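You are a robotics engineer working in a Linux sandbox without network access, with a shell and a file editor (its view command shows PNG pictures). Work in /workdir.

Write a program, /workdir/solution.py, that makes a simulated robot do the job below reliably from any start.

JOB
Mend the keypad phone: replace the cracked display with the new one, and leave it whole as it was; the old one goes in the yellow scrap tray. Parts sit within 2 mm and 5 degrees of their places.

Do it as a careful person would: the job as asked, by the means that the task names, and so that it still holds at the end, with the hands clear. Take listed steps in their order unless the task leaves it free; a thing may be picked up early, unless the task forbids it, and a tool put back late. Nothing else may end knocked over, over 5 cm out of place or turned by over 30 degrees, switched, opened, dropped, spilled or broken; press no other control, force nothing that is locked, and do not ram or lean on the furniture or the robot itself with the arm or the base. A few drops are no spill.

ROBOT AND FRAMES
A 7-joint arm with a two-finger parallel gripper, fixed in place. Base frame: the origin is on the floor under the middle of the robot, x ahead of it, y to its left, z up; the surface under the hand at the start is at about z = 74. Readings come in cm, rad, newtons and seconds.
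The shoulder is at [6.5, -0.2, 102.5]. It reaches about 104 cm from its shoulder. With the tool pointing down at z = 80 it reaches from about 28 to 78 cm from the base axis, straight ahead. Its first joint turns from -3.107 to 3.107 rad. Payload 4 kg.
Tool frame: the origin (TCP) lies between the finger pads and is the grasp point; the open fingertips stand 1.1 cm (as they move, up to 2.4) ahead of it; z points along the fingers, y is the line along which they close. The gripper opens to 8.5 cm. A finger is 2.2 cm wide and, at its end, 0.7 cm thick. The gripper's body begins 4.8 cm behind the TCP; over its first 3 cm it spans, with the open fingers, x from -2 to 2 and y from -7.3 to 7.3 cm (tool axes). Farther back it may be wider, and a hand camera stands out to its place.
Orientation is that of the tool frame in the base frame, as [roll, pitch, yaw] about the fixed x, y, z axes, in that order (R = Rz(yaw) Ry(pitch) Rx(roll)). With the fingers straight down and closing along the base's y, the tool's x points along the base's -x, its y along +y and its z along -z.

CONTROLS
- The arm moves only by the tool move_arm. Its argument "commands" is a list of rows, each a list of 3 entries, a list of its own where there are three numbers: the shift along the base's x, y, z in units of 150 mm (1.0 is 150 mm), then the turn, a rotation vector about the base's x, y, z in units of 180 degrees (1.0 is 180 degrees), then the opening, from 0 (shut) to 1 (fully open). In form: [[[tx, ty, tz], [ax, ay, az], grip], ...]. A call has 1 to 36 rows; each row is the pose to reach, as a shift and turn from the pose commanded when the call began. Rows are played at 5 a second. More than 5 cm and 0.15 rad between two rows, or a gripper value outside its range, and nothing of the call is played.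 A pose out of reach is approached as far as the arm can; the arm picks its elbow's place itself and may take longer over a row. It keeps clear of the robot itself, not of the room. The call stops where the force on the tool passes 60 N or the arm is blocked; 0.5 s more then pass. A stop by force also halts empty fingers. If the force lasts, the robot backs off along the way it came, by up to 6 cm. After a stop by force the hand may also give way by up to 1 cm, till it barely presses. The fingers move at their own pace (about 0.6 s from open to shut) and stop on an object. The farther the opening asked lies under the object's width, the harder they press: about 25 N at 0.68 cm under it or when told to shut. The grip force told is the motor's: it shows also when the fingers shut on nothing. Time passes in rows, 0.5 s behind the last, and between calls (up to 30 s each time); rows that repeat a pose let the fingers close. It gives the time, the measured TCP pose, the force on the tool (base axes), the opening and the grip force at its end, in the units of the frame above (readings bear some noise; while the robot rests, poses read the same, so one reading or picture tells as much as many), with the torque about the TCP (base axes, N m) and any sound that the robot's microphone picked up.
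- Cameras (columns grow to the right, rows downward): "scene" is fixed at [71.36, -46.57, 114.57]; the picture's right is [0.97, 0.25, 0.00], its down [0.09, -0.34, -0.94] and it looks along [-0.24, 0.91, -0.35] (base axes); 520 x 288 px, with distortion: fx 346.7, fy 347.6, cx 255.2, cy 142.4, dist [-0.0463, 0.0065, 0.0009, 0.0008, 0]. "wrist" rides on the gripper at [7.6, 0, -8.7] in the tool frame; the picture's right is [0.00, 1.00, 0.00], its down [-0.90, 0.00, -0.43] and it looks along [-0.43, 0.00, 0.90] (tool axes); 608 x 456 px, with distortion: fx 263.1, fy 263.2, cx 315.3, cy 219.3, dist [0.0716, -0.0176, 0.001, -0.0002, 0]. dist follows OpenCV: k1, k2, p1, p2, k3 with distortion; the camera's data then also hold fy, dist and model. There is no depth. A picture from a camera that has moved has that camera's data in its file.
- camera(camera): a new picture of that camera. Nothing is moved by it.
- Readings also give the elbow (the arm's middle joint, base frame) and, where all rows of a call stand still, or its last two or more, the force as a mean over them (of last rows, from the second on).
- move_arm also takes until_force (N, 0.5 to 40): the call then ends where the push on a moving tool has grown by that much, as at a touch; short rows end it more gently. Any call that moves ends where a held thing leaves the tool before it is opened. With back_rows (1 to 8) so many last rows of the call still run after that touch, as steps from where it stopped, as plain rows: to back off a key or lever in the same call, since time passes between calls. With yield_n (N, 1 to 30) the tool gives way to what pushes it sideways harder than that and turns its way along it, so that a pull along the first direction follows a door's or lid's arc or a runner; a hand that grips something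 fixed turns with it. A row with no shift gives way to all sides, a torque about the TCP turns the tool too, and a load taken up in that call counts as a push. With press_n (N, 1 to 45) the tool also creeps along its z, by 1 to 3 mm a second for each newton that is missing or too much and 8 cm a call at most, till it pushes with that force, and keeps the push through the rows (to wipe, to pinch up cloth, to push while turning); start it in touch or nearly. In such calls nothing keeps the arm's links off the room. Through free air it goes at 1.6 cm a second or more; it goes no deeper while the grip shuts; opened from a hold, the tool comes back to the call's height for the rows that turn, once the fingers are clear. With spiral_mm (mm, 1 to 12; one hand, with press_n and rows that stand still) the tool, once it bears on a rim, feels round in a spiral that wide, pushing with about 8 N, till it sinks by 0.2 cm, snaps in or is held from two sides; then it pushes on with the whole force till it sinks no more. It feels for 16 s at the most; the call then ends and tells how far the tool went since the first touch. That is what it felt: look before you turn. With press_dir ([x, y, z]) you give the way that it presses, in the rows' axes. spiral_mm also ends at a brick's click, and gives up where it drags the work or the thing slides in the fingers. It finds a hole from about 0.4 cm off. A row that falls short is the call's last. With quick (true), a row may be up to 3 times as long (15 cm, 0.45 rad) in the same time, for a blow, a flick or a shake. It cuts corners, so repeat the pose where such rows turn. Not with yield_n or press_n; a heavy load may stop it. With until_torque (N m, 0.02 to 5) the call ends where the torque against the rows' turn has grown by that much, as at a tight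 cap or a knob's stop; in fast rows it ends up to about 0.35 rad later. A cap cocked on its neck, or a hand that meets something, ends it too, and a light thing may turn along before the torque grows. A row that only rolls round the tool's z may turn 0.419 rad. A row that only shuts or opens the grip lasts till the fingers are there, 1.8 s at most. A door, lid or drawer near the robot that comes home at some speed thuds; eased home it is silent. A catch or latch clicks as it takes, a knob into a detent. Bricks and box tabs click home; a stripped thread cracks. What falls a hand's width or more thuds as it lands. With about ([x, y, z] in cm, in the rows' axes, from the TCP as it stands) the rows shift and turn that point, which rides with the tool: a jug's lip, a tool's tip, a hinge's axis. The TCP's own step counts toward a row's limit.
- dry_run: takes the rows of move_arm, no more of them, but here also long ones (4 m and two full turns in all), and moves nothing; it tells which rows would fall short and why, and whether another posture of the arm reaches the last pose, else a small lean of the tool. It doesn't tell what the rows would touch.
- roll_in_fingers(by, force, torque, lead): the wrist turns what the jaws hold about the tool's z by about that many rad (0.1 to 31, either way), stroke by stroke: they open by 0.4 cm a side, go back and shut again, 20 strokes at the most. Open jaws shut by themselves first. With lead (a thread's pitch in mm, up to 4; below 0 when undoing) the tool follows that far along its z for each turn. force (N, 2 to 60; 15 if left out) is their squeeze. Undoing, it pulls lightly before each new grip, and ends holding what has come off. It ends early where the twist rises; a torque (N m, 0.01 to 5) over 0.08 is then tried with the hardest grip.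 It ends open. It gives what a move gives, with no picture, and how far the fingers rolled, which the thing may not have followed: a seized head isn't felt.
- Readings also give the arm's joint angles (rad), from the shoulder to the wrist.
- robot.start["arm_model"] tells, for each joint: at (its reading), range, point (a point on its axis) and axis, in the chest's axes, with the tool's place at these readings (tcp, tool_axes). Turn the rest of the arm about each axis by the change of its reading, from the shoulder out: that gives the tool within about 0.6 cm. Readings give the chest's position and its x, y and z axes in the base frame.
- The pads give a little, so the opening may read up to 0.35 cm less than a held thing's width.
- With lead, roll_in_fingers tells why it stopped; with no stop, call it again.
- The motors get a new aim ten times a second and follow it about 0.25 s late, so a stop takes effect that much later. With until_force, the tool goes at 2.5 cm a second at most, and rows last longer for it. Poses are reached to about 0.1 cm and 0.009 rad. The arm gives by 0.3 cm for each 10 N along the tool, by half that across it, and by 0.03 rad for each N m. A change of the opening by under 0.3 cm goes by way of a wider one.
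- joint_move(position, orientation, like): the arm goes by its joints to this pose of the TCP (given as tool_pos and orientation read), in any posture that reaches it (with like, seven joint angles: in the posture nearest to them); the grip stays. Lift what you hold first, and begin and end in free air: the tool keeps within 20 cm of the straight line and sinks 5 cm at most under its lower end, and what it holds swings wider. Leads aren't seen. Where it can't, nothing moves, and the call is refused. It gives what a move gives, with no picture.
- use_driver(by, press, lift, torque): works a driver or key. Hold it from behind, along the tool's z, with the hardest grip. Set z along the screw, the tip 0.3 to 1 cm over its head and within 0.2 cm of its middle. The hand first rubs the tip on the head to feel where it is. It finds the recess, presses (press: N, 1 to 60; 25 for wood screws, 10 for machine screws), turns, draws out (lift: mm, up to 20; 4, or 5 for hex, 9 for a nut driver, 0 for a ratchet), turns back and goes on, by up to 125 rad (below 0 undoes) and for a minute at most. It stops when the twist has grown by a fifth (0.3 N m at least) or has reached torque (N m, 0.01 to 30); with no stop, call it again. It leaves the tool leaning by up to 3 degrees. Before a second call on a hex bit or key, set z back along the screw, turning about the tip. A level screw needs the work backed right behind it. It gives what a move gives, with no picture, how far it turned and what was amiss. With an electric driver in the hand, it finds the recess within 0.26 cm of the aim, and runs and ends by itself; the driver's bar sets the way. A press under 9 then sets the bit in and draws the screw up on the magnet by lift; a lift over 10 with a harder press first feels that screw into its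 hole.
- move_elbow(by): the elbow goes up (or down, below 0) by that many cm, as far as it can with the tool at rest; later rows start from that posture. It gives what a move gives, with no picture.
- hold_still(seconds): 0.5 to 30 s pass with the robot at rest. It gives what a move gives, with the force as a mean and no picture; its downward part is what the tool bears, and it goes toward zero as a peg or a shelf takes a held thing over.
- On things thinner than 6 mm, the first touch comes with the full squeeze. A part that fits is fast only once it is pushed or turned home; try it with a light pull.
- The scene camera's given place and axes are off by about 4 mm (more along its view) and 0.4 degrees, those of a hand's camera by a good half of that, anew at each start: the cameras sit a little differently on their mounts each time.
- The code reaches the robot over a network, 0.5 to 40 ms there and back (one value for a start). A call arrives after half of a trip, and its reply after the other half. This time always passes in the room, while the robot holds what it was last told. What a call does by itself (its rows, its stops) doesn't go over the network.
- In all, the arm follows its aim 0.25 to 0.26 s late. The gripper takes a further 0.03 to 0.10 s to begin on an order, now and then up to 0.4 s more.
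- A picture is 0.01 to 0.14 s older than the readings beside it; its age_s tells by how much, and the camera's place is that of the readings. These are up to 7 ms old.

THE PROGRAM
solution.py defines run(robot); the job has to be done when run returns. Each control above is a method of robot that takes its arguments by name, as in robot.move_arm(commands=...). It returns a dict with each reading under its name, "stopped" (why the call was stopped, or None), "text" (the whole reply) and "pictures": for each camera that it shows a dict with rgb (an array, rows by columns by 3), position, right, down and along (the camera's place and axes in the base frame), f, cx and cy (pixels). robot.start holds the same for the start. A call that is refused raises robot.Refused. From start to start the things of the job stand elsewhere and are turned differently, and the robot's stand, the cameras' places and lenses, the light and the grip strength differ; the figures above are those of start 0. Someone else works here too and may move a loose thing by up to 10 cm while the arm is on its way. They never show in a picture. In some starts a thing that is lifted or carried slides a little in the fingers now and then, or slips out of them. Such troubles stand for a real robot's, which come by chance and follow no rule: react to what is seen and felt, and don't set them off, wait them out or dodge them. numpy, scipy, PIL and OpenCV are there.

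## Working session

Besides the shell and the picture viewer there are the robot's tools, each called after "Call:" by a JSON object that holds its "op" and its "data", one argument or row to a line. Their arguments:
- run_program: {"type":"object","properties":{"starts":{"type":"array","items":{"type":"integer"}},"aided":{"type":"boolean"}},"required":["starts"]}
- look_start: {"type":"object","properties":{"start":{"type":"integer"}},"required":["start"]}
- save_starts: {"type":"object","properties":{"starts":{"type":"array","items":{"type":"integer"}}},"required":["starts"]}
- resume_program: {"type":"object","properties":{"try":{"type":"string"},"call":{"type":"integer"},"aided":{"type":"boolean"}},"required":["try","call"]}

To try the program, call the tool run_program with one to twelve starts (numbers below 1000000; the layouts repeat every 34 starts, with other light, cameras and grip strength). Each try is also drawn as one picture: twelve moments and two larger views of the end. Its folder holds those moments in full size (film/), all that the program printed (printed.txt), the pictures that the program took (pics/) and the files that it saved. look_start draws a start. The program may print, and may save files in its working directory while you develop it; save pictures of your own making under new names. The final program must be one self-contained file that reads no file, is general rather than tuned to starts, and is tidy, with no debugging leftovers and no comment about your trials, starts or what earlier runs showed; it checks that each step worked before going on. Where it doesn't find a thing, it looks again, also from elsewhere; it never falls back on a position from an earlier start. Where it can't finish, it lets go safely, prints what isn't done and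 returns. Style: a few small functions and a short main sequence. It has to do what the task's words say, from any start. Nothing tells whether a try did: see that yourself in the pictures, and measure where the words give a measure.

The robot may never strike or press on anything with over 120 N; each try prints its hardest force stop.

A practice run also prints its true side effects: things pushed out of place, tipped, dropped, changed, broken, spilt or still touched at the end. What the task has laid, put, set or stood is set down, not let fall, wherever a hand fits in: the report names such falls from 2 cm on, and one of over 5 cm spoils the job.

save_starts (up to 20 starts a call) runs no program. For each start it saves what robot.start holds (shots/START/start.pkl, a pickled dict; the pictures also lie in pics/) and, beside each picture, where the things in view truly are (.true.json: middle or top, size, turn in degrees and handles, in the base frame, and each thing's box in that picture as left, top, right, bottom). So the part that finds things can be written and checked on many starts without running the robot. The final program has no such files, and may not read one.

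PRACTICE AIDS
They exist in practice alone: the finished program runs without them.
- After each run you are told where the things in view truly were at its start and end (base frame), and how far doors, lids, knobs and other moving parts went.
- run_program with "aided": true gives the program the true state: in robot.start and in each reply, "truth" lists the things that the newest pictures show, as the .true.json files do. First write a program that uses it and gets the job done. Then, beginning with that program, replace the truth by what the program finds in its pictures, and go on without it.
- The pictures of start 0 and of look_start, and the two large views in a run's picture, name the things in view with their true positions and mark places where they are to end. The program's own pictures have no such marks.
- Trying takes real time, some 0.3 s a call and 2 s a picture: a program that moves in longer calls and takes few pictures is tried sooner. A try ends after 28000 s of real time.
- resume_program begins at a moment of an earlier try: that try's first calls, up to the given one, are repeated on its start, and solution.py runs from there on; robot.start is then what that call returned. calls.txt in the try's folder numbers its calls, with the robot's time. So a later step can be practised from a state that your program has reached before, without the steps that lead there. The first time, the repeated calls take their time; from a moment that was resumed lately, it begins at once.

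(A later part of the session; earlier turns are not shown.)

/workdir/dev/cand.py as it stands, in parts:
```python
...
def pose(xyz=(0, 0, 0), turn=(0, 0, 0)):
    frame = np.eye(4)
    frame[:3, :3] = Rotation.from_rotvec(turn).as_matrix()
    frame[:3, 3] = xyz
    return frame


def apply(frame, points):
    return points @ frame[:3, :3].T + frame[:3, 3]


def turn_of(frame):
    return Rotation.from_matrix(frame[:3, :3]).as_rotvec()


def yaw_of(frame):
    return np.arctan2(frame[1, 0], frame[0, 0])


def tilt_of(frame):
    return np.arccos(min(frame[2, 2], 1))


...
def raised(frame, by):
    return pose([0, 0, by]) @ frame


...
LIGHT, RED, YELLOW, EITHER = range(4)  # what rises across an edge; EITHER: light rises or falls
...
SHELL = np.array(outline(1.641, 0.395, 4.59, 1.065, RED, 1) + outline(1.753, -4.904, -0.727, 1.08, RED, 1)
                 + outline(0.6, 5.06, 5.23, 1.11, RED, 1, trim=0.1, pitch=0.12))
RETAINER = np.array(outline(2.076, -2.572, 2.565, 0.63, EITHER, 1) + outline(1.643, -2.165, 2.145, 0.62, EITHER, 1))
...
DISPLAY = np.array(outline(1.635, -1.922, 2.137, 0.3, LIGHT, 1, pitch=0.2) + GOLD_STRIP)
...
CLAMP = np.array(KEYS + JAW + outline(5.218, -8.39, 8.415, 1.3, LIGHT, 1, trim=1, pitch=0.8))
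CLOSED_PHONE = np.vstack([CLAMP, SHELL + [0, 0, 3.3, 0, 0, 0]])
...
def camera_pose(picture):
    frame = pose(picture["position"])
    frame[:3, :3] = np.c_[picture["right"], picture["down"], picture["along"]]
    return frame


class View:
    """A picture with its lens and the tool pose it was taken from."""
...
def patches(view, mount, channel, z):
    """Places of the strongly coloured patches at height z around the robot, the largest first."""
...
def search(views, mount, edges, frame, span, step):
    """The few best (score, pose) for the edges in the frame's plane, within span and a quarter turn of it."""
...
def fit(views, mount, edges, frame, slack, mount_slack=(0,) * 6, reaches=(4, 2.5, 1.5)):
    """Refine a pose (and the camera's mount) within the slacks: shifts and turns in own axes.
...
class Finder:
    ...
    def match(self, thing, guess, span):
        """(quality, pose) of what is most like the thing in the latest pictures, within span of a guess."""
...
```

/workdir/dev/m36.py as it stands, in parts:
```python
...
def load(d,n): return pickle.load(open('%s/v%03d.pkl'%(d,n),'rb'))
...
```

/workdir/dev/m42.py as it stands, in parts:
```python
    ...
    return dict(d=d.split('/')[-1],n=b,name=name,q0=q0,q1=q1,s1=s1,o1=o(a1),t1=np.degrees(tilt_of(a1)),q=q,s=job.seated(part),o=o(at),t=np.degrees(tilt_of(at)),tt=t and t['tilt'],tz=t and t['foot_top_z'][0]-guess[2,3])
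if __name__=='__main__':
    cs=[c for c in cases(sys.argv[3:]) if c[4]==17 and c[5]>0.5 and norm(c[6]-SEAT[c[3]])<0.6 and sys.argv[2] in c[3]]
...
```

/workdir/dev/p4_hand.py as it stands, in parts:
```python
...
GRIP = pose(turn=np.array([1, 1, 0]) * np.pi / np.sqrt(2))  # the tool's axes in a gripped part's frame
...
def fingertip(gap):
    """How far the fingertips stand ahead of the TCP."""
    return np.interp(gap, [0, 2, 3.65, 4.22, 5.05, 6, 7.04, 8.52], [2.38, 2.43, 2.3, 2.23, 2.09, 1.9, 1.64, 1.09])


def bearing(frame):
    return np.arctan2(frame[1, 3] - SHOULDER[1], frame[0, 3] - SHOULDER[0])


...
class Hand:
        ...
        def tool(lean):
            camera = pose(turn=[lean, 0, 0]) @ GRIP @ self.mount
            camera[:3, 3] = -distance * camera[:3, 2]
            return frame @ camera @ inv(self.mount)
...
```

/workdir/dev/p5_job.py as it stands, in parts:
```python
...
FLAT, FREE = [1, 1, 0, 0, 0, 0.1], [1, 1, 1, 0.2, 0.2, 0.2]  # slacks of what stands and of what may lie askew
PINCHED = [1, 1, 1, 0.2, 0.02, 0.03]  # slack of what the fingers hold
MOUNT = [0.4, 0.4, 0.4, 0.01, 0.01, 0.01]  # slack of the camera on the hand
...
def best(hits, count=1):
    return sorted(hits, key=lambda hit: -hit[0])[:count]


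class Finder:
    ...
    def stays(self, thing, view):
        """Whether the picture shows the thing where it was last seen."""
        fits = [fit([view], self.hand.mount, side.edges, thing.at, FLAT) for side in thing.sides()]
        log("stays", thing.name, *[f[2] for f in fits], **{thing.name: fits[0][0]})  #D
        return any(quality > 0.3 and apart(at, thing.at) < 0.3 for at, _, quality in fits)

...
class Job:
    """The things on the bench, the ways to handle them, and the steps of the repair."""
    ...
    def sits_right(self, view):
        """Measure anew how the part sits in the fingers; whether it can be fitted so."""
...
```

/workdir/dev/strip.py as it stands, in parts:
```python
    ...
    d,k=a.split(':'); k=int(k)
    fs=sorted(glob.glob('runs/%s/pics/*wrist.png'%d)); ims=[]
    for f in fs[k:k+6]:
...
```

View /workdir/dev/z1.png

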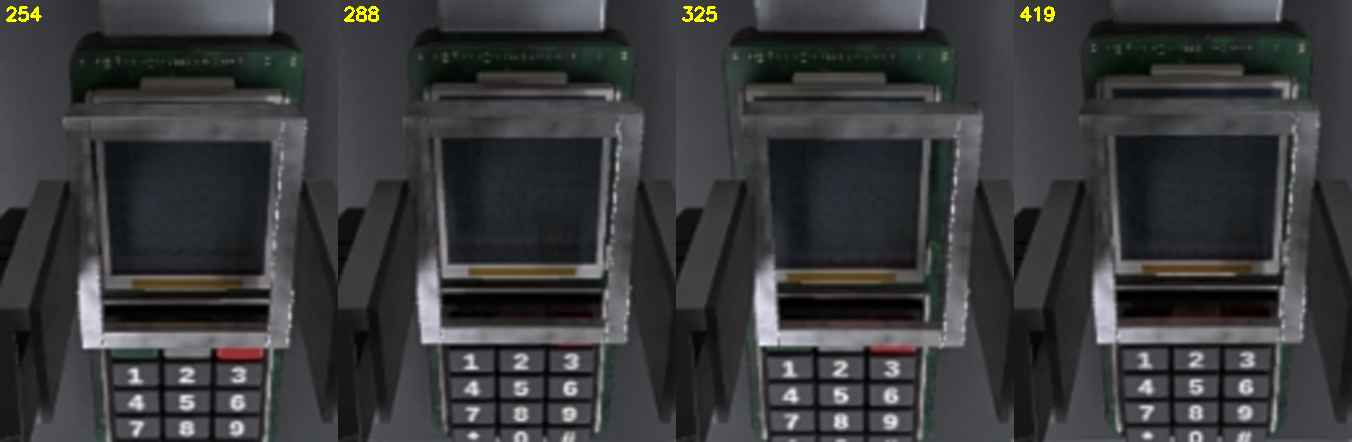

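```bash
cd /workdir/dev; cat p1_head.py p2_model.py p3_vision.py p4_hand.py p5_job.py | grep -v '#D$' > cand.py; cat > m44.py <<'E'
# rebuild the held-retainer views of unaided tries: (view, mount, phone, planned pose from the picture before the grip)
import sys,glob,json,pickle,os
from cand import *
np.set_printoptions(precision=2,suppress=True,linewidth=200)
from multiprocessing import Pool
def pic(f):
    d=json.load(open(f[:-4]+'.json')); d['rgb']=cv2.imread(f)[...,::-1].copy(); return d
def one(d):
    fs=sorted(glob.glob(d+'/pics/*wrist.png')); P=[pic(f) for f in fs]
    c0=camera_pose(P[0]); m0=np.eye(4); m0[:3,3]=[7.6,0,-8.7]
    m0[:3,:3]=(np.diag([-1.,1,-1])@c0[:3,:3])
    V=[View(p,camera_pose(p)@inv(m0)) for p in P]
    spot=patches(V[1],m0,RED,78)[0]
    hits=[h for t in (-np.pi/2,np.pi/2) for h in search([V[1]],m0,CLOSED_PHONE,pose([*spot[:2,3],74.0],[0,0,bearing(spot)+t]),12,0.15)]
    at=best(hits)[0][1]
    at,mount,_=fit(V[2:8],m0,CLOSED_PHONE[len(CLAMP):],at,FLAT,MOUNT,(12,6,3)); at,mount,q=fit(V[2:8],mount,CLOSED_PHONE,at,FLAT,MOUNT,(2,1.5))
    out=[]
    for k in range(9,len(V)):
        t=inv(at)@V[k].tool; tip=apply(t,np.array([0,0,fingertip(4.2)])); p=apply(inv(at)@V[k-1].tool,np.array([0,0,fingertip(5.2)]))
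        if abs(tip[0])<1 and abs(tip[1]-2.4)<1.5 and 4.5<tip[2]<5.5 and p[2]<1.6 and p[0]>6:
            v=V[k-1]; g=pose([*apply(at,p)[:2],74.0],[0,0,yaw_of(v.tool@inv(GRIP))])
            r=best([(f[2],f[0]) for f in [fit([v],mount,RETAINER,g@pose([0,y,0]),FLAT) for y in (-.3,0,.3)]])[0]
            if r[0]>0.7:
                grip=raised(v.tool,-0.96)
                out.append(dict(d=d.split('/')[-1],n=fs[k].split('/')[-1][:3],pic=P[k],tool=V[k].tool,mount=mount,phone=at,held=inv(grip)@r[1],q=q))
    return out
if __name__=='__main__':
    with Pool(2) as p: R=sum(p.map(one,sorted(glob.glob('/workdir/runs/02[56]*')+glob.glob('/workdir/runs/03[1245]*'))),[])
    pickle.dump(R,open('/tmp/held.pkl','wb')); print(len(R))
E
cat > m45.py <<'E'
import pickle,types,sys,cand
from cand import *
np.set_printoptions(precision=2,suppress=True,linewidth=200)
R=pickle.load(open('/tmp/held.pkl','rb')); bad=0; Q=[]
for r in R:
    cand.Hand=lambda _: types.SimpleNamespace(mount=r['mount'])
    job=Job(None); job.phone.at=r['phone']; job.part=job.retainer; job.held=r['held']; v=View(r['pic'],r['tool'])
    st=job.finder.stays(job.phone,v); ok=job.sits_right(v); s=inv(r['held'])@job.held
    q0=fit([v],r['mount'],RETAINER,v.tool@r['held'],PINCHED); Q.append(q0[2])
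    if not ok or not st or norm(s[:3,3])>0.15 or norm(turn_of(s))>0.04:
        bad+=1; print(r['d'],r['n'],int(st),int(ok),s[:3,3],np.degrees(turn_of(s)).round(1),'| plain %.2f'%q0[2],(inv(v.tool@r['held'])@q0[0])[:3,3])
print(bad,len(R),np.percentile(Q,[0,10,50,90]))
E
time OMP_NUM_THREADS=1 python m44.py; OMP_NUM_THREADS=1 python m45.py
```

```text
multiprocessing.pool.RemoteTraceback: 
"""
Traceback (most recent call last):
  File "/workdir/dev/m44.py", line 10, in one
    c0=camera_pose(P[0]); m0=np.eye(4); m0[:3,3]=[7.6,0,-8.7]
                   ~^^^
IndexError: list index out of range
"""

The above exception was the direct cause of the following exception:

Traceback (most recent call last):
  File "/workdir/dev/m44.py", line 28, in <module>
    with Pool(2) as p: R=sum(p.map(one,sorted(glob.glob('/workdir/runs/02[56]*')+glob.glob('/workdir/runs/03[1245]*'))),[])
                             ~~~~~^^^^^^^^^^^^^^^^^^^^^^^^^^^^^^^^^^^^^^^^^^^^^^^^^^^^^^^^^^^^^^^^^^^^^^^^^^^^^^^^^^^^^
IndexError: list index out of range

real	1m4.017s
user	1m53.742s
sys	0m3.515s
Traceback (most recent call last):
  File "/workdir/dev/m45.py", line 4, in <module>
    R=pickle.load(open('/tmp/held.pkl','rb')); bad=0; Q=[]
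                  ~~~~^^^^^^^^^^^^^^^^^^^^^^
FileNotFoundError: [Errno 2] No such file or directory: '/tmp/held.pkl'
```

```bash
cd /workdir/dev; for d in ../runs/0{25,26,31,32,34,35}*; do n=$(ls $d/pics 2>/dev/null | grep -c wrist.png); [ $n -lt 20 ] && echo -n "$(basename $d):$n "; done | cut -c1-300; sed -i 's|P=\[pic(f) for f in fs\]|P=[pic(f) for f in fs]\n    if len(P)<20: return []|' m44.py; time OMP_NUM_THREADS=1 python m44.py; OMP_NUM_THREADS=1 python m45.py
```

```text
025_start102:0 026_start112:0 026_start113:0 026_start114:0 026_start115:0 026_start116:0 026_start117:0 026_start118:0 026_start119:0 026_start120:0 026_start121:0 026_start122:0 026_start123:0 
54
031_start131 251 1 1 [ 0.01 -0.06  0.14] [-1.4 -0.6  0. ] | plain 0.66 [0.01 0.08 0.13]
031_start134 322 1 1 [0.01 0.28 0.04] [-2.8 -0.4 -0. ] | plain 0.84 [ 0.02 -0.06  0.02]
031_start138 286 1 1 [-0.01 -0.19 -0.11] [-1.1  0.4 -0.4] | plain 0.92 [-0.01 -0.19 -0.11]
032_start143 241 1 1 [-0.   -0.17 -0.02] [-0.7 -0.1 -0. ] | plain 0.91 [-0.   -0.17 -0.02]
032_start147 247 1 0 [ 0.03 -0.12 -0.29] [-0.4 -0.  -0.1] | plain 0.90 [ 0.03 -0.12 -0.29]
034_start165 250 1 1 [-0.01 -0.15 -0.09] [-1.3  0.3 -0.4] | plain 0.81 [-0.01 -0.11 -0.07]
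035_start166 249 1 1 [-0.03  0.   -0.  ] [-5.5 -0.   1.1] | plain 0.72 [-0.   -0.01  0.09]
035_start170 252 1 1 [ 0.05 -0.18 -0.08] [-0.1 -0.1 -0.1] | plain 0.98 [ 0.05 -0.18 -0.08]
035_start183 254 1 1 [0.06 0.   0.  ] [-6.1 -0.  -0.9] | plain 0.81 [0.02 0.18 0.16]
035_start183 288 1 0 [ 0.04  0.24 -0.2 ] [ 0.7  0.2 -0.7] | plain 0.78 [ 0.03 -0.09 -0.14]
10 54 [0.66 0.79 0.87 0.94]
real	1m6.511s
user	2m6.627s
sys	0m3.593s
```

```bash
cd /workdir/dev; cat > m46.py <<'E'
# all multi-start fits for logged held views with truth
import sys,glob,re,pickle,os
from cand import *
from multiprocessing import Pool
TN={'retainer':'display retainer','new display':'new display','front shell':'red front shell'}
E={'retainer':(RETAINER,.66),'new display':(DISPLAY,.33),'front shell':(SHELL,1.12)}
A=lambda s:np.array(s.split(),float)
SL=[pose([0,y,z],[t,0,0]) for t in (0,-.15,.15) for z in (0,-.4) for y in (0,-.4,.4)]
def one(c):
    if isinstance(c,dict):
        v=c; name='retainer'; planned=v['tool']@v['held']; true=None; tag=(c['d'],c['n']); tilt=None
    else:
        d,m=c; v=pickle.load(open('%s/v%03d.pkl'%(d,int(m[0])),'rb')); name=m[1]; tag=(d.split('/')[-1],m[0])
        planned=v['phone']@pose(A(m[4]),np.radians(A(m[5])))@inv(pose(A(m[2]),np.radians(A(m[3]))))
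        t=next((t for t in v['truth'] or [] if t['name']==TN[name]),None); p=next((t for t in v['truth'] or [] if t['name']=='phone keypad'),None)
        if not t or not p: return None
        off=apply(v['phone'],np.array([0,-2.8,0]))-p['centre']; off[2]=v['phone'][2,3]-74.0
        true=apply(inv(planned),t['centre']+off)-[0,0,E[name][1]/2]; tilt=t['tilt']
    view=View(v['pic'],v['tool'])
    F=[fit([view],v['mount'],E[name][0],planned@s,PINCHED) for s in SL]
    return dict(tag=tag,name=name,true=true,tilt=tilt,F=[(f[2],inv(planned)@f[0]) for f in F],ray=(inv(planned)@view.tool@v['mount'])[1:3,3])
if __name__=='__main__':
    C=[]
    for d in sorted(glob.glob('/workdir/runs/0[123]*')):
        if os.path.exists(d+'/log.txt'):
            for l in open(d+'/log.txt'):
                m=re.match(r'#(\d+) held (retainer|new display|front shell) \S+ \[(.*?)\] \[(.*?)\] rel \[(.*?)\] \[(.*?)\]',l)
                if m and os.path.exists('%s/v%03d.pkl'%(d,int(m[1]))): C.append((d,m.groups()))
    C+=pickle.load(open('/tmp/held.pkl','rb'))
    with Pool(2) as p: R=[r for r in p.map(one,C,chunksize=4) if r]
    pickle.dump(R,open('/tmp/fits.pkl','wb')); print(len(C),len(R))
E
time OMP_NUM_THREADS=1 python m46.py
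cat > m47.py <<'E'
import pickle,sys
from cand import *
np.set_printoptions(precision=2,suppress=True,linewidth=200)
R=pickle.load(open('/tmp/fits.pkl','rb'))
def decide(r,a,b):
    q,s=best((q-a*norm(s[:3,3])-b*tilt_of(s),s) for q,s in r['F'])[0]; ray=r['ray']
    along,across=np.array([ray,[ray[1],-ray[0]]])@s[1:3,3]/norm(ray)
    if abs(along)<0.3 and abs(across)<0.07: s=pose([s[0,3],0,0],[turn_of(s)[0]*(tilt_of(s)>0.03),0,yaw_of(s)])
    return q,s,q>0.5 and norm(s[1:3,3])<(1 if 'shell' in r['name'] else .3) and norm(turn_of(s))<0.12
if __name__=='__main__':
  for nm in ('retainer','new display','front shell'):
    T=[r for r in R if r['name']==nm and r['true'] is not None]; U=[r for r in R if r['name']==nm and r['true'] is None]
    slid=[r for r in T if norm(r['true'][1:])>0.3 or r['tilt']>4]
    print(nm,len(T),'slid',len(slid),'median true',np.median([r['true'] for r in T],0))
    for a,b in ((.1,0),(.1,.5),(.1,1),(.25,.5),(.25,1),(.4,1),(.4,2)):
        D=[(r,*decide(r,a,b)) for r in T]; still=[d for d in D if not any(d[0] is x for x in slid)]
        e=np.array([norm((s[:3,3]-r['true'])[:2]) for r,q,s,ok in D if ok])
        u=[decide(r,a,b) for r in U]
        print('  ',a,b,'false rej',sum(not d[3] for d in still),'false tilt',sum(tilt_of(d[2])>.05 for d in still),'slid accepted',sum(d[3] for d in D)-sum(d[3] for d in still),'xy err',np.percentile(e,[50,90,100]),'>.2:',(e>.2).sum(),'| unaided rej',sum(not x[2] for x in u),'tilt',sum(tilt_of(x[1])>.04 for x in u),'shift',sum(abs(x[1][1,3])>.2 for x in u))
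    for r in slid:
        print('     ',*r['tag'],r['true'],r['tilt'],*['| %.2f %s %.0f %d'%(q,s[:3,3],np.degrees(tilt_of(s)),ok) for q,s,ok in (decide(r,.1,0),decide(r,.25,1))])
E
python m47.py
```

```text
300 300
retainer 95 slid 11 median true [-0.   -0.01  0.03]
   0.1 0 false rej 4 false tilt 5 slid accepted 2 xy err [0.06 0.12 0.47] >.2: 2 | unaided rej 2 tilt 3 shift 2
   0.1 0.5 false rej 3 false tilt 3 slid accepted 3 xy err [0.06 0.12 0.47] >.2: 2 | unaided rej 2 tilt 0 shift 2
   0.1 1 false rej 2 false tilt 1 slid accepted 3 xy err [0.06 0.12 0.47] >.2: 2 | unaided rej 2 tilt 0 shift 2
   0.25 0.5 false rej 2 false tilt 2 slid accepted 3 xy err [0.06 0.12 0.47] >.2: 2 | unaided rej 2 tilt 1 shift 1
   0.25 1 false rej 1 false tilt 2 slid accepted 5 xy err [0.06 0.13 0.47] >.2: 2 | unaided rej 2 tilt 0 shift 2
   0.4 1 false rej 1 false tilt 2 slid accepted 6 xy err [0.06 0.13 0.47] >.2: 2 | unaided rej 1 tilt 1 shift 0
   0.4 2 false rej 1 false tilt 0 slid accepted 6 xy err [0.06 0.12 0.47] >.2: 1 | unaided rej 1 tilt 0 shift 0
      016_start20 435 [-0.53 -0.4   0.34] 176 | 0.70 [-0.06 -0.25  0.16] 1 0 | 0.63 [-0.06 -0.25  0.16] 1 0
      016_start20 472 [-0.08 -0.07  0.03] 175 | 0.86 [-0.05  0.17 -0.35] 4 0 | 0.73 [-0.06  0.11 -0.27] 3 1
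      016_start20 511 [-0.09 -0.02  0.16] 180 | 0.88 [-0.05  0.33 -0.21] 7 0 | 0.78 [-0.03  0.31 -0.07] 1 0
      016_start26 296 [0.03 0.02 0.05] 179 | 0.84 [ 0.02  0.4  -0.08] 6 0 | 0.71 [ 0.05  0.23 -0.22] 2 0
      016_start26 328 [ 0.02 -0.08  0.05] 180 | 0.84 [ 0.    0.32 -0.43] 8 0 | 0.62 [ 0.    0.32 -0.43] 8 0
      016_start26 360 [-0.01  0.01  0.03] 180 | 0.84 [-0.03  0.4  -0.36] 7 0 | 0.73 [-0.    0.18 -0.2 ] 1 1
      016_start26 404 [-0.33 -0.06  0.29] 175 | 0.61 [0.02 0.16 0.28] 2 0 | 0.52 [0.02 0.16 0.28] 2 0
      016_start26 437 [-0.01 -0.47 -0.  ] 180 | 0.82 [-0.01  0.    0.  ] 3 1 | 0.72 [-0.01  0.    0.  ] 3 1
      016_start26 470 [-0.02  0.01  0.53] 175 | 0.83 [0.01 0.   0.  ] 1 1 | 0.74 [0.01 0.   0.  ] 1 1
      016_start26 507 [ 0.03 -0.01  0.46] 175 | 0.88 [ 0.02  0.38 -0.05] 11 0 | 0.65 [0.01 0.   0.  ] 0 1
      018_start43 349 [-0.2  0.2  0.3] 5 | 0.77 [ 0.03 -0.06 -0.64] 7 0 | 0.60 [-0.01 -0.01 -0.45] 3 0
new display 74 slid 0 median true [-0.01 -0.03  0.03]
   0.1 0 false rej 0 false tilt 0 slid accepted 0 xy err [0.05 0.11 0.16] >.2: 0 | unaided rej 0 tilt 0 shift 0
   0.1 0.5 false rej 0 false tilt 0 slid accepted 0 xy err [0.05 0.11 0.16] >.2: 0 | unaided rej 0 tilt 0 shift 0
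   0.1 1 false rej 0 false tilt 0 slid accepted 0 xy err [0.05 0.11 0.16] >.2: 0 | unaided rej 0 tilt 0 shift 0
   0.25 0.5 false rej 0 false tilt 0 slid accepted 0 xy err [0.05 0.11 0.16] >.2: 0 | unaided rej 0 tilt 0 shift 0
   0.25 1 false rej 0 false tilt 0 slid accepted 0 xy err [0.05 0.11 0.16] >.2: 0 | unaided rej 0 tilt 0 shift 0
   0.4 1 false rej 0 false tilt 0 slid accepted 0 xy err [0.05 0.11 0.16] >.2: 0 | unaided rej 0 tilt 0 shift 0
   0.4 2 false rej 0 false tilt 0 slid accepted 0 xy err [0.05 0.11 0.16] >.2: 0 | unaided rej 0 tilt 0 shift 0
front shell 77 slid 0 median true [-0.02 -0.02  0.02]
   0.1 0 false rej 0 false tilt 1 slid accepted 0 xy err [0.06 0.1  0.24] >.2: 1 | unaided rej 0 tilt 0 shift 0
   0.1 0.5 false rej 0 false tilt 0 slid accepted 0 xy err [0.06 0.1  0.14] >.2: 0 | unaided rej 0 tilt 0 shift 0
   0.1 1 false rej 0 false tilt 0 slid accepted 0 xy err [0.06 0.1  0.14] >.2: 0 | unaided rej 0 tilt 0 shift 0
   0.25 0.5 false rej 0 false tilt 0 slid accepted 0 xy err [0.06 0.1  0.14] >.2: 0 | unaided rej 0 tilt 0 shift 0
   0.25 1 false rej 0 false tilt 0 slid accepted 0 xy err [0.06 0.1  0.14] >.2: 0 | unaided rej 0 tilt 0 shift 0
   0.4 1 false rej 0 false tilt 0 slid accepted 0 xy err [0.06 0.1  0.14] >.2: 0 | unaided rej 0 tilt 0 shift 0
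   0.4 2 false rej 0 false tilt 0 slid accepted 0 xy err [0.06 0.1  0.14] >.2: 0 | unaided rej 0 tilt 0 shift 0
real	1m37.924s
user	3m6.151s
sys	0m0.864s
```

```bash
cd /workdir && cmp solution.py dev/bak/final_c.py && echo same && wc -l solution.py && cat solution.py | sed -n 1,460p
```

```text
same
890 solution.py
"""Replace the cracked display of the clamped keypad phone.

Lengths are in cm, angles in rad, forces in N; poses are 4 x 4 matrices in the base frame.
A thing's own frame lies in the middle of its underside, with y toward the phone's earpiece.
Things are found by fitting their edges to pictures of the wrist camera.
"""
import re
from contextlib import suppress
from dataclasses import dataclass, replace
from itertools import cycle
from typing import Callable

import cv2
import numpy as np
from numpy.linalg import inv, norm
from scipy.ndimage import gaussian_filter1d
from scipy.optimize import least_squares
from scipy.spatial.transform import Rotation


# ---------------------------------------------------------------- geometry

def pose(xyz=(0, 0, 0), turn=(0, 0, 0)):
    frame = np.eye(4)
    frame[:3, :3] = Rotation.from_rotvec(turn).as_matrix()
    frame[:3, 3] = xyz
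    return frame


def apply(frame, points):
    return points @ frame[:3, :3].T + frame[:3, 3]


def turn_of(frame):
    return Rotation.from_matrix(frame[:3, :3]).as_rotvec()


def yaw_of(frame):
    return np.arctan2(frame[1, 0], frame[0, 0])


def tilt_of(frame):
    return np.arccos(min(frame[2, 2], 1))


def level(frame, z=None):
    """The same place and heading without tilt, at height z if that is given."""
    return pose([*frame[:2, 3], frame[2, 3] if z is None else z], [0, 0, yaw_of(frame)])


def raised(frame, by):
    return pose([0, 0, by]) @ frame


def apart(a, b):
    return norm(a[:2, 3] - b[:2, 3])


# ---------------------------------------------------------------- the things

LIGHT, RED, YELLOW, EITHER = range(4)  # what rises across an edge; EITHER: light rises or falls


def outline(half, y0, y1, z, channel, sign, x=0.0, trim=0.25, pitch=0.25):
    """Edge points of a rectangle as rows (x, y, z, nx, ny, channel); sign 1: higher outside."""
    def spread(a, b):
        return np.linspace(a + trim, b - trim, int((b - a - 2 * trim) / pitch) + 1) if b - a > 2 * trim else []
    sides = [(x + s * half, y, z, s * sign, 0, channel) for y in spread(y0, y1) for s in (-1, 1)]
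    ends = [(x + u, y, z, 0, s * sign, channel) for u in spread(-half, half) for y, s in ((y0, -1), (y1, 1))]
    return sides + ends


def ring(half_width, half_length, z):
    return np.array(outline(half_width, -half_length, half_length, z, LIGHT, 1, trim=0, pitch=0.1))[:, :3]


@dataclass(eq=False)
class Thing:
    name: str
    edges: np.ndarray
    blocks: tuple  # its bulk, as boxes (middle x, middle y, width, length, height); the first is its outline
    turns: tuple = (0, np.pi)  # the headings at which it looks different
    test: Callable = None  # tells it from things with like edges
    back: tuple = None  # a part's edges and test when it lies face down
    seat: tuple = None  # a part's place in the phone's frame
    park: tuple = None  # where a part is laid down meanwhile, out of the way of the others
    grips: tuple = ()  # as (middle x, middle y, turn, width); a part is fitted with the first
    tips: float = 0.12  # height of the gripping fingertips over its underside
    play: float = 0.3  # how far it may slide in the fingers and still be fitted
    rails: float = 0.0  # finger gap at which the tips press its clips home; 0: it has no clips
    face_up: bool = True  # the side that edges and test describe
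    at: np.ndarray = None  # where it was last seen

    def __post_init__(self):
        self.size, self.height = np.array(self.blocks[0][2:4]), max(block[4] for block in self.blocks)

    def sides(self):
        """The thing as it may look: face up, then face down."""
        if not self.back:
            return [self]
        return [self, replace(self, edges=self.back[0], test=self.back[1], turns=(0,), face_up=False)]

    def depth(self, points):
        """How far under its top the deepest of the points lies."""
        own = apply(inv(self.at), points)
        return max(((height - own[:, 2]) * (abs(own[:, :2] - [x, y]) < [width / 2, length / 2]).all(1)).max()
                   for x, y, width, length, height in self.blocks)


def grips(width, length, aside):
    """Grips across a part's width and, with the hand turned either way, across its length."""
    return ([(0, y, 0, width) for y in (0, -aside, aside)]
            + [(x, 0, turn, length) for x in (0, -0.7, 0.7) for turn in (np.pi / 2, -np.pi / 2)])


SHELL = np.array(outline(1.641, 0.395, 4.59, 1.065, RED, 1) + outline(1.753, -4.904, -0.727, 1.08, RED, 1)
                 + outline(0.6, 5.06, 5.23, 1.11, RED, 1, trim=0.1, pitch=0.12))
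RETAINER = np.array(outline(2.076, -2.572, 2.565, 0.63, EITHER, 1) + outline(1.643, -2.165, 2.145, 0.62, EITHER, 1))
RETAINER_BACK = np.array(outline(2.09, -2.58, 2.58, 0.66, EITHER, 1) + outline(1.65, -2.155, 2.155, 0.04, EITHER, 1))
GOLD_STRIP = [(x, -2.032, 0.315, 0, -1, YELLOW) for x in np.linspace(-1, 1, 16)]
DISPLAY = np.array(outline(1.635, -1.922, 2.137, 0.3, LIGHT, 1, pitch=0.2) + GOLD_STRIP)
DISPLAY_BACK = np.array(outline(1.8, -2.3, 2.3, 0.33, LIGHT, -1, pitch=0.2))
KEYS = [point for x in (-1.156, 0, 1.156) for y in -1.171 - 0.8175 * np.arange(5)
        for point in outline(0.492, y - 0.318, y + 0.318, 4.46, LIGHT, -1, x, trim=0.18)]
JAW = [point for point in outline(1.686, 5.45, 6.896, 3.075, LIGHT, -1) if point[1] > 5.45]
CLAMP = np.array(KEYS + JAW + outline(5.218, -8.39, 8.415, 1.3, LIGHT, 1, trim=1, pitch=0.8))
CLOSED_PHONE = np.vstack([CLAMP, SHELL + [0, 0, 3.3, 0, 0, 0]])
TRAY = np.array(outline(6.48, -5.48, 5.48, 2.32, YELLOW, -1, trim=1, pitch=0.6))
RETAINER_RIM, RETAINER_WINDOW, DISPLAY_RIM = ring(1.86, 2.365, 0.63), ring(1.45, 1.95, 0.63), ring(1.72, 2.2, 0.33)

CLAMP_BLOCKS = (0, 0, 10.5, 16.9, 1.3), (0, -1.5, 5, 17, 3.5), (0, -2.8, 3.7, 4.3, 4.5)
TRAY_BLOCKS = ((0, 0, 13, 11, 0.4), *((x, 0, 0.4, 11, 2.4) for x in (-6.3, 6.3)),
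               *((0, y, 13, 0.4, 2.4) for y in (-5.3, 5.3)))
SHELL_GRIPS = [(0, y, 0, 5.05) for y in (0, -2.5, 2.5)] + [(0, -0.17, turn, 1.12) for turn in (np.pi / 2, -np.pi / 2)]


# ---------------------------------------------------------------- vision

def camera_pose(picture):
    frame = pose(picture["position"])
    frame[:3, :3] = np.c_[picture["right"], picture["down"], picture["along"]]
    return frame


class View:
    """A picture with its lens and the tool pose it was taken from."""

    def __init__(self, picture, tool):
        rgb = picture["rgb"].astype(np.float32) / 255
        light = rgb.mean(2)
        self.maps = [light, rgb[..., 0] - rgb[..., 1], rgb[..., 1] - rgb[..., 2], light]
        self.tool = tool
        self.focal = np.array([picture["f"], picture.get("fy", picture["f"])])
        self.centre = np.array([picture["cx"], picture["cy"]])
        self.dist = picture.get("dist", np.zeros(5))

    def project(self, points, mount):
        """Pixels of base points; far outside the picture for those out of the lens's field."""
        q = apply(inv(self.tool @ mount), points)
        depth = np.maximum(q[..., 2], 1e-3)
        x, y = np.clip(q[..., 0] / depth, -1.5, 1.5), np.clip(q[..., 1] / depth, -1.5, 1.5)
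        k1, k2, p1, p2, k3 = self.dist
        r = x * x + y * y
        gain = 1 + r * (k1 + r * (k2 + r * k3))
        bent = np.stack([x * gain + 2 * p1 * x * y + p2 * (r + 2 * x * x),
                         y * gain + 2 * p2 * x * y + p1 * (r + 2 * y * y)], -1)
        return bent * self.focal + self.centre

    def sample(self, channel, pixels):
        return cv2.remap(self.maps[channel], pixels.astype(np.float32), None, cv2.INTER_CUBIC,
                         borderMode=cv2.BORDER_REPLICATE)

    def shows(self, pixels):
        return ((pixels > 3) & (pixels < np.array(self.maps[0].shape[::-1]) - 4)).all(-1)

    def top_down(self, frame, span, step, mount):
        """Pixels of a square grid that reaches span to each side in the frame's plane."""
        ticks = np.arange(-round(span / step), round(span / step) + 1) * step
        grid = np.stack([*np.meshgrid(ticks, ticks), np.zeros((len(ticks),) * 2)], -1)
        return self.project(apply(frame, grid), mount)


def patches(view, mount, channel, z):
    """Places of the strongly coloured patches at height z around the robot, the largest first."""
    span, step = 85, 0.5
    pixels = view.top_down(pose([0, 0, z]), span, step, mount)
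    mask = (view.sample(channel, pixels) > 0.8 * view.sample(LIGHT, pixels) + 0.03) & view.shows(pixels)
    mask = cv2.morphologyEx(mask.astype(np.uint8), cv2.MORPH_CLOSE, np.ones((5, 5)))
    _, _, stats, middles = cv2.connectedComponentsWithStats(mask)
    areas = stats[1:, cv2.CC_STAT_AREA] * step ** 2
    spots = [middles[1 + k] * step - span for k in np.argsort(-areas) if areas[k] > 12]
    return [pose([*spot, z]) for spot in spots if 20 < norm(spot) < 90]


def cracked(views, mount, at, _):
    """Whether the glass of a display at this pose has lines in it."""
    def roughness(view):
        glass = view.sample(LIGHT, view.top_down(raised(at, 0.3), 1.2, 0.06, mount))
        return (cv2.GaussianBlur(glass, None, 1) - cv2.GaussianBlur(glass, None, 3))[3:-3, 3:-3].std()
    return max(map(roughness, views)) > 0.018


def whole(*sighting):
    return not cracked(*sighting)


def bare_metal(views, mount, at, quality):
    """Whether a retainer at this pose fits beyond doubt or has a rim of an even grey."""
    def unevenness(view):
        pixels = view.project(apply(at, RETAINER_RIM), mount)[None]
        light, red, yellow = (view.sample(channel, pixels) for channel in (LIGHT, RED, YELLOW))
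        return np.sqrt(light.var() + np.mean(red ** 2 + yellow ** 2)) / (light.mean() + 0.01)
    return quality > 0.88 or min(map(unevenness, views)) < 0.24


def shade(view, mount, at, rim, share):
    """The light that a share of the rim falls short of, as a part of the light in its middle."""
    edge, middle = (view.sample(LIGHT, view.project(apply(at, rim * [s, s, 1]), mount)[None]) for s in (1, 0.3))
    return np.quantile(edge, share) / (np.median(middle) + 0.01)


def blank(views, mount, at, _):
    """Whether a display at this pose is as light in its middle as on its rim, as its back is."""
    return 0.8 < max(shade(view, mount, at, DISPLAY_RIM, 0.5) for view in views) < 1.33


def unshaded(views, mount, at, quality):
    """Whether a retainer at this pose lacks the shadow in its window that it casts face up on the bench."""
    light = max(shade(view, mount, at, RETAINER_WINDOW, 0.15) for view in views)
    return light > 0.48 and bare_metal(views, mount, at, quality)


def slopes(views, mount, channel, frame, span, step):
    """A channel's slopes along x and y of the frame's plane: at most 1, and averaged over the views."""
    total, count = 0, 0
    for view in views:
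        pixels = view.top_down(frame, span, step, mount)
        gy, gx = np.gradient(cv2.GaussianBlur(view.sample(channel, pixels), None, 0.8))
        total += np.array([gx, gy]) * view.shows(pixels) / (np.hypot(gx, gy) + 0.025)
        count += view.shows(pixels).astype(np.float32)
    return total / np.maximum(count, 1)


def search(views, mount, edges, frame, span, step):
    """The few best (score, pose) for the edges in the frame's plane, within span and a quarter turn of it."""
    radius, plane = norm(edges[:, :2], axis=1).max(), frame @ pose([0, 0, np.median(edges[:, 2])])
    maps = {channel: slopes(views, mount, int(channel), plane, span + radius + 2 * step, step)
            for channel in set(edges[:, 5])}
    half = round(span / step)
    size, first = 2 * half + 1, maps[edges[0, 5]].shape[1] // 2 - half
    best, yaws = np.zeros((2, size, size), np.float32)
    for yaw in np.linspace(-np.pi / 2, np.pi / 2, 2 * int(radius / step) + 3):
        spin = pose(turn=[0, 0, yaw])[:2, :2]
        cells = np.rint(edges[:, :2] @ spin.T / step).astype(int) + first
        score = np.zeros_like(best)
        for (col, row), (nx, ny), channel in zip(cells, (edges[:, 3:5] @ spin.T).tolist(), edges[:, 5]):
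            gx, gy = maps[channel][:, row:row + size, col:col + size]
            along = nx * gx + ny * gy
            score += np.abs(along) if channel == EITHER else along
        best, yaws = np.maximum(best, score), np.where(score > best, yaw, yaws)
    hits = []
    for _ in range(3):
        row, col = np.unravel_index(best.argmax(), best.shape)
        place = pose([(col - half) * step, (row - half) * step, 0], [0, 0, yaws[row, col]])
        hits.append((best[row, col] / len(edges), frame @ place))
        cv2.circle(best, (int(col), int(row)), round(2 / step), 0, -1)
    return hits


def find_edges(view, mount, edges, frame, reach):
    """For each edge point: the pixel of the nearest strong edge, its normal, and whether one is there."""
    here = view.project(apply(frame, edges[:, :3]), mount)
    tangent = np.c_[edges[:, 4], -edges[:, 3], np.zeros(len(edges))]
    tangent = view.project(apply(frame, edges[:, :3] + 0.05 * tangent), mount) - here
    tangent /= norm(tangent, axis=1, keepdims=True) + 1e-9
    normal = np.c_[tangent[:, 1], -tangent[:, 0]]
    offsets = np.arange(-reach - 2, reach + 2.01, 0.25)
    profile = np.zeros((len(edges), len(offsets)))
    for channel in set(edges[:, 5].astype(int)):
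        mine = edges[:, 5] == channel
        for side in (-1, 0, 1):
            pixels = (here + side * tangent)[:, None] + offsets[:, None] * normal[:, None]
            profile[mine] += view.sample(channel, pixels[mine]) / 3
    slope = gaussian_filter1d(profile, 2.4, axis=1, order=1, mode="nearest") * 4
    slope[edges[:, 5] == EITHER] = np.abs(slope[edges[:, 5] == EITHER])
    before, at, after, offsets = slope[:, :-2], slope[:, 1:-1], slope[:, 2:], offsets[1:-1]
    merit = np.where((at > before) & (at >= after) & (at > 0.008) & (abs(offsets) <= reach), at, 0)
    pick = np.arange(len(edges)), (np.sqrt(merit) * np.exp(-(offsets / reach) ** 2)).argmax(1)
    bend = np.minimum(before[pick] + after[pick] - 2 * at[pick], -1e-9)
    shift = offsets[pick[1]] + 0.125 * (before[pick] - after[pick]) / bend
    return here + shift[:, None] * normal, normal, (merit[pick] > 0) & view.shows(here)


def fit(views, mount, edges, frame, slack, mount_slack=(0,) * 6, reaches=(4, 2.5, 1.5)):
    """Refine a pose (and the camera's mount) within the slacks: shifts and turns in own axes.

    Returns the pose, the mount and how well the pictures bear it out (0 to 1), overall and on its weakest side.
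    """
    slacks = np.array([*slack, *mount_slack], float)
    free = slacks > 0

    def unpack(values):
        change = np.zeros(12)
        change[free] = values * slacks[free]
        return frame @ pose(change[:3], change[3:6]), mount @ pose(change[6:9], change[9:])

    def misses(values):
        thing, camera = unpack(values)
        points = apply(thing, edges[:, :3])
        return np.array([np.where(seen, ((view.project(points, camera) - pixels) * normal).sum(1), 9)
                         for view, (pixels, normal, seen) in zip(views, found)])

    def cost(values):
        miss = misses(values).ravel() / 0.4
        return np.r_[np.sign(miss) * np.sqrt(np.log1p(miss ** 2)), values]

    values = np.zeros(free.sum())
    for reach in reaches:
        thing, camera = unpack(values)
        found = [find_edges(view, camera, edges, thing, reach) for view in views]
        values = least_squares(cost, values, max_nfev=20).x
    borne = (np.abs(misses(values)) < 1.0).mean(0)
    sides = [borne[(edges[:, 3:] == side).all(1)] for side in np.unique(edges[:, 3:], axis=0)]
    return *unpack(values), (borne.mean() + min(side.mean() for side in sides if len(side) > 5)) / 2


# ---------------------------------------------------------------- the hand

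OPEN = 8.5
GRIP = pose(turn=np.array([1, 1, 0]) * np.pi / np.sqrt(2))  # the tool's axes in a gripped part's frame
GIVE = np.array([0.015, 0.015, 0.03])  # how far the arm gives per newton
SHOULDER, WRIST, REACH = np.array([6.3, 0, 102.5]), np.array([0, 0, -31]), 71.5
HIGH = 110  # height at which the hand is clear of everything on the bench


class Mishap(Exception):
    """A step went wrong and may be tried again."""


def fingertip(gap):
    """How far the fingertips stand ahead of the TCP."""
    return np.interp(gap, [0, 2, 3.65, 4.22, 5.05, 6, 7.04, 8.52], [2.38, 2.43, 2.3, 2.23, 2.09, 1.9, 1.64, 1.09])


def bearing(frame):
    return np.arctan2(frame[1, 3] - SHOULDER[1], frame[0, 3] - SHOULDER[0])


def least_lean(tools):
    """The smallest lean at which the wrist reaches all the poses that tools(lean) gives."""
    def stretch(lean):
        return max(REACH, *(norm(apply(tool, WRIST) - SHOULDER) for tool in tools(lean)))
    return min(sorted(np.arange(-30, 46) * 0.02, key=abs), key=stretch)


def finger_pose(gap, tips, depth, lean):
    """Tool pose in a part's frame with the fingers' lowest corner at height tips, leaning along y.

    What of the pads lies within depth over that corner is centred on the part.
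    """
    slant = abs(lean) + 1e-6
    aside = np.sign(lean) * max(0, 1.1 * np.cos(slant) - depth / np.tan(slant) / 2)
    return pose([0, aside, tips + 1.1 * np.sin(slant)], [lean, 0, 0]) @ GRIP @ pose([0, 0, -fingertip(gap)])


class Hand:
    """The gripper with its camera, force sensor and microphone. A move that is stopped raises Mishap."""

    def __init__(self, robot):
        self.robot = robot
        self.opening = OPEN
        self.zero = np.zeros(3)
        self.click = None  # the last sound of a clip: "snap" or "pop"
        self.read(robot.start)
        self.mount = inv(self.tool) @ camera_pose(robot.start["pictures"]["wrist"])

    def read(self, reply):
        self.tool = pose(reply["tool_pos"], Rotation.from_euler("xyz", reply["orientation"]).as_rotvec())
        self.gap = reply["finger_gap"]
        self.force = np.array(reply.get("mean force", reply["contact_force"])) - self.zero
        for heard in re.findall(r"heard:.*", reply["text"]):
            self.click = ([self.click] + re.findall("snap|pop", heard))[-1]

    def call(self, control, **arguments):
        try:
            reply = control(**arguments)
        except self.robot.Refused as refusal:
            raise Mishap(f"a move was refused: {refusal}")
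        self.read(reply)
        if reply["stopped"]:
            raise Mishap("the hand was " + reply["stopped"].split(";")[0])

    def shift(self, by=(0, 0, 0), turn=(0, 0, 0), gap=None, step=4.0, hold=0, **options):
        """Move straight by a shift and turn, then stand still for some rows."""
        self.opening = self.opening if gap is None else gap
        count = int(np.clip(np.ceil(max(norm(by) / step, norm(turn) / 0.12)), 1, 36 - hold))
        shares = np.minimum(np.arange(1, count + hold + 1) / count, 1)
        rows = [[(s * np.array(by) / 15).tolist(), (s * np.array(turn) / np.pi).tolist(), self.opening / OPEN]
                for s in shares]
        self.call(self.robot.move_arm, commands=rows, **options)

    def miss(self, goal):
        return goal[:3, 3] - self.tool[:3, 3], turn_of(goal @ inv(self.tool))

    def go(self, goal, **options):
        self.shift(*self.miss(goal), **options)
        by, turn = self.miss(goal)
        if norm(by) > 1.2 or norm(turn) > 0.1:
            raise Mishap("a pose is out of reach")

    def settle(self, goal, step=0.4):
        """Correct until the tool stands at the goal as closely as the arm can; zero the force there."""
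        self.go(goal, step=step, hold=3, until_force=5)
        for _ in range(6):
            by, turn = self.miss(goal)
            by, turn = by * (abs(by) > [0.06, 0.06, 0.1]), turn * (abs(turn) > 0.0055)
            if not by.any() and not turn.any():
                break
            self.shift(0.6 * by, 0.6 * turn, hold=3)
        self.zero, self.force = self.zero + self.force, np.zeros(3)

    def travel(self, goal, floor, gap=None):
        """Go to the goal; the way across stays above the height floor, and a touch ends the way down."""
        floor = max(floor, min(self.tool[2, 3], goal[2, 3]))
        if self.tool[2, 3] < floor - 0.1:
            self.go(raised(self.tool, floor - self.tool[2, 3]), step=1.5)
        self.go(raised(goal, max(0, floor - goal[2, 3])), gap=gap)
        if goal[2, 3] < floor - 0.1:
            self.go(goal, step=0.5, until_force=5)

    def relax(self, push=0.0):
        """Give way until only a downward push is left."""
        for _ in range(5):
            load = self.force - [0, 0, push]
            if abs(load).max() < 1.5:
                break
            self.shift(0.8 * GIVE * load, hold=3)

    def lower(self, goal, push):
        """Step down along the goal's line, giving way to guides, until it pushes that hard; the height left."""
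        while self.force[2] < push:
            by, _ = self.miss(goal)
            if by[2] > 0.6:
                raise Mishap("nothing took the hand's push")
            by = GIVE * self.force if norm(self.force) > 1.5 else 0.6 * by * (abs(by) > 0.06)
            self.shift([*by[:2], -0.1], hold=2)
        return self.tool[2, 3] - goal[2, 3]

    def touch_down(self, floor):
        """Sink slowly until something bears the hand, at most to the height floor."""
        with suppress(Mishap):
            while self.tool[2, 3] > floor and self.force[2] < 3:
                self.shift([0, 0, -3], step=0.1, until_force=2.5)

    def look(self):
        self.shift(hold=1)
        view = View(self.robot.camera(camera="wrist")["pictures"]["wrist"], self.tool)
        return view

    def viewpoint(self, frame, distance):
```

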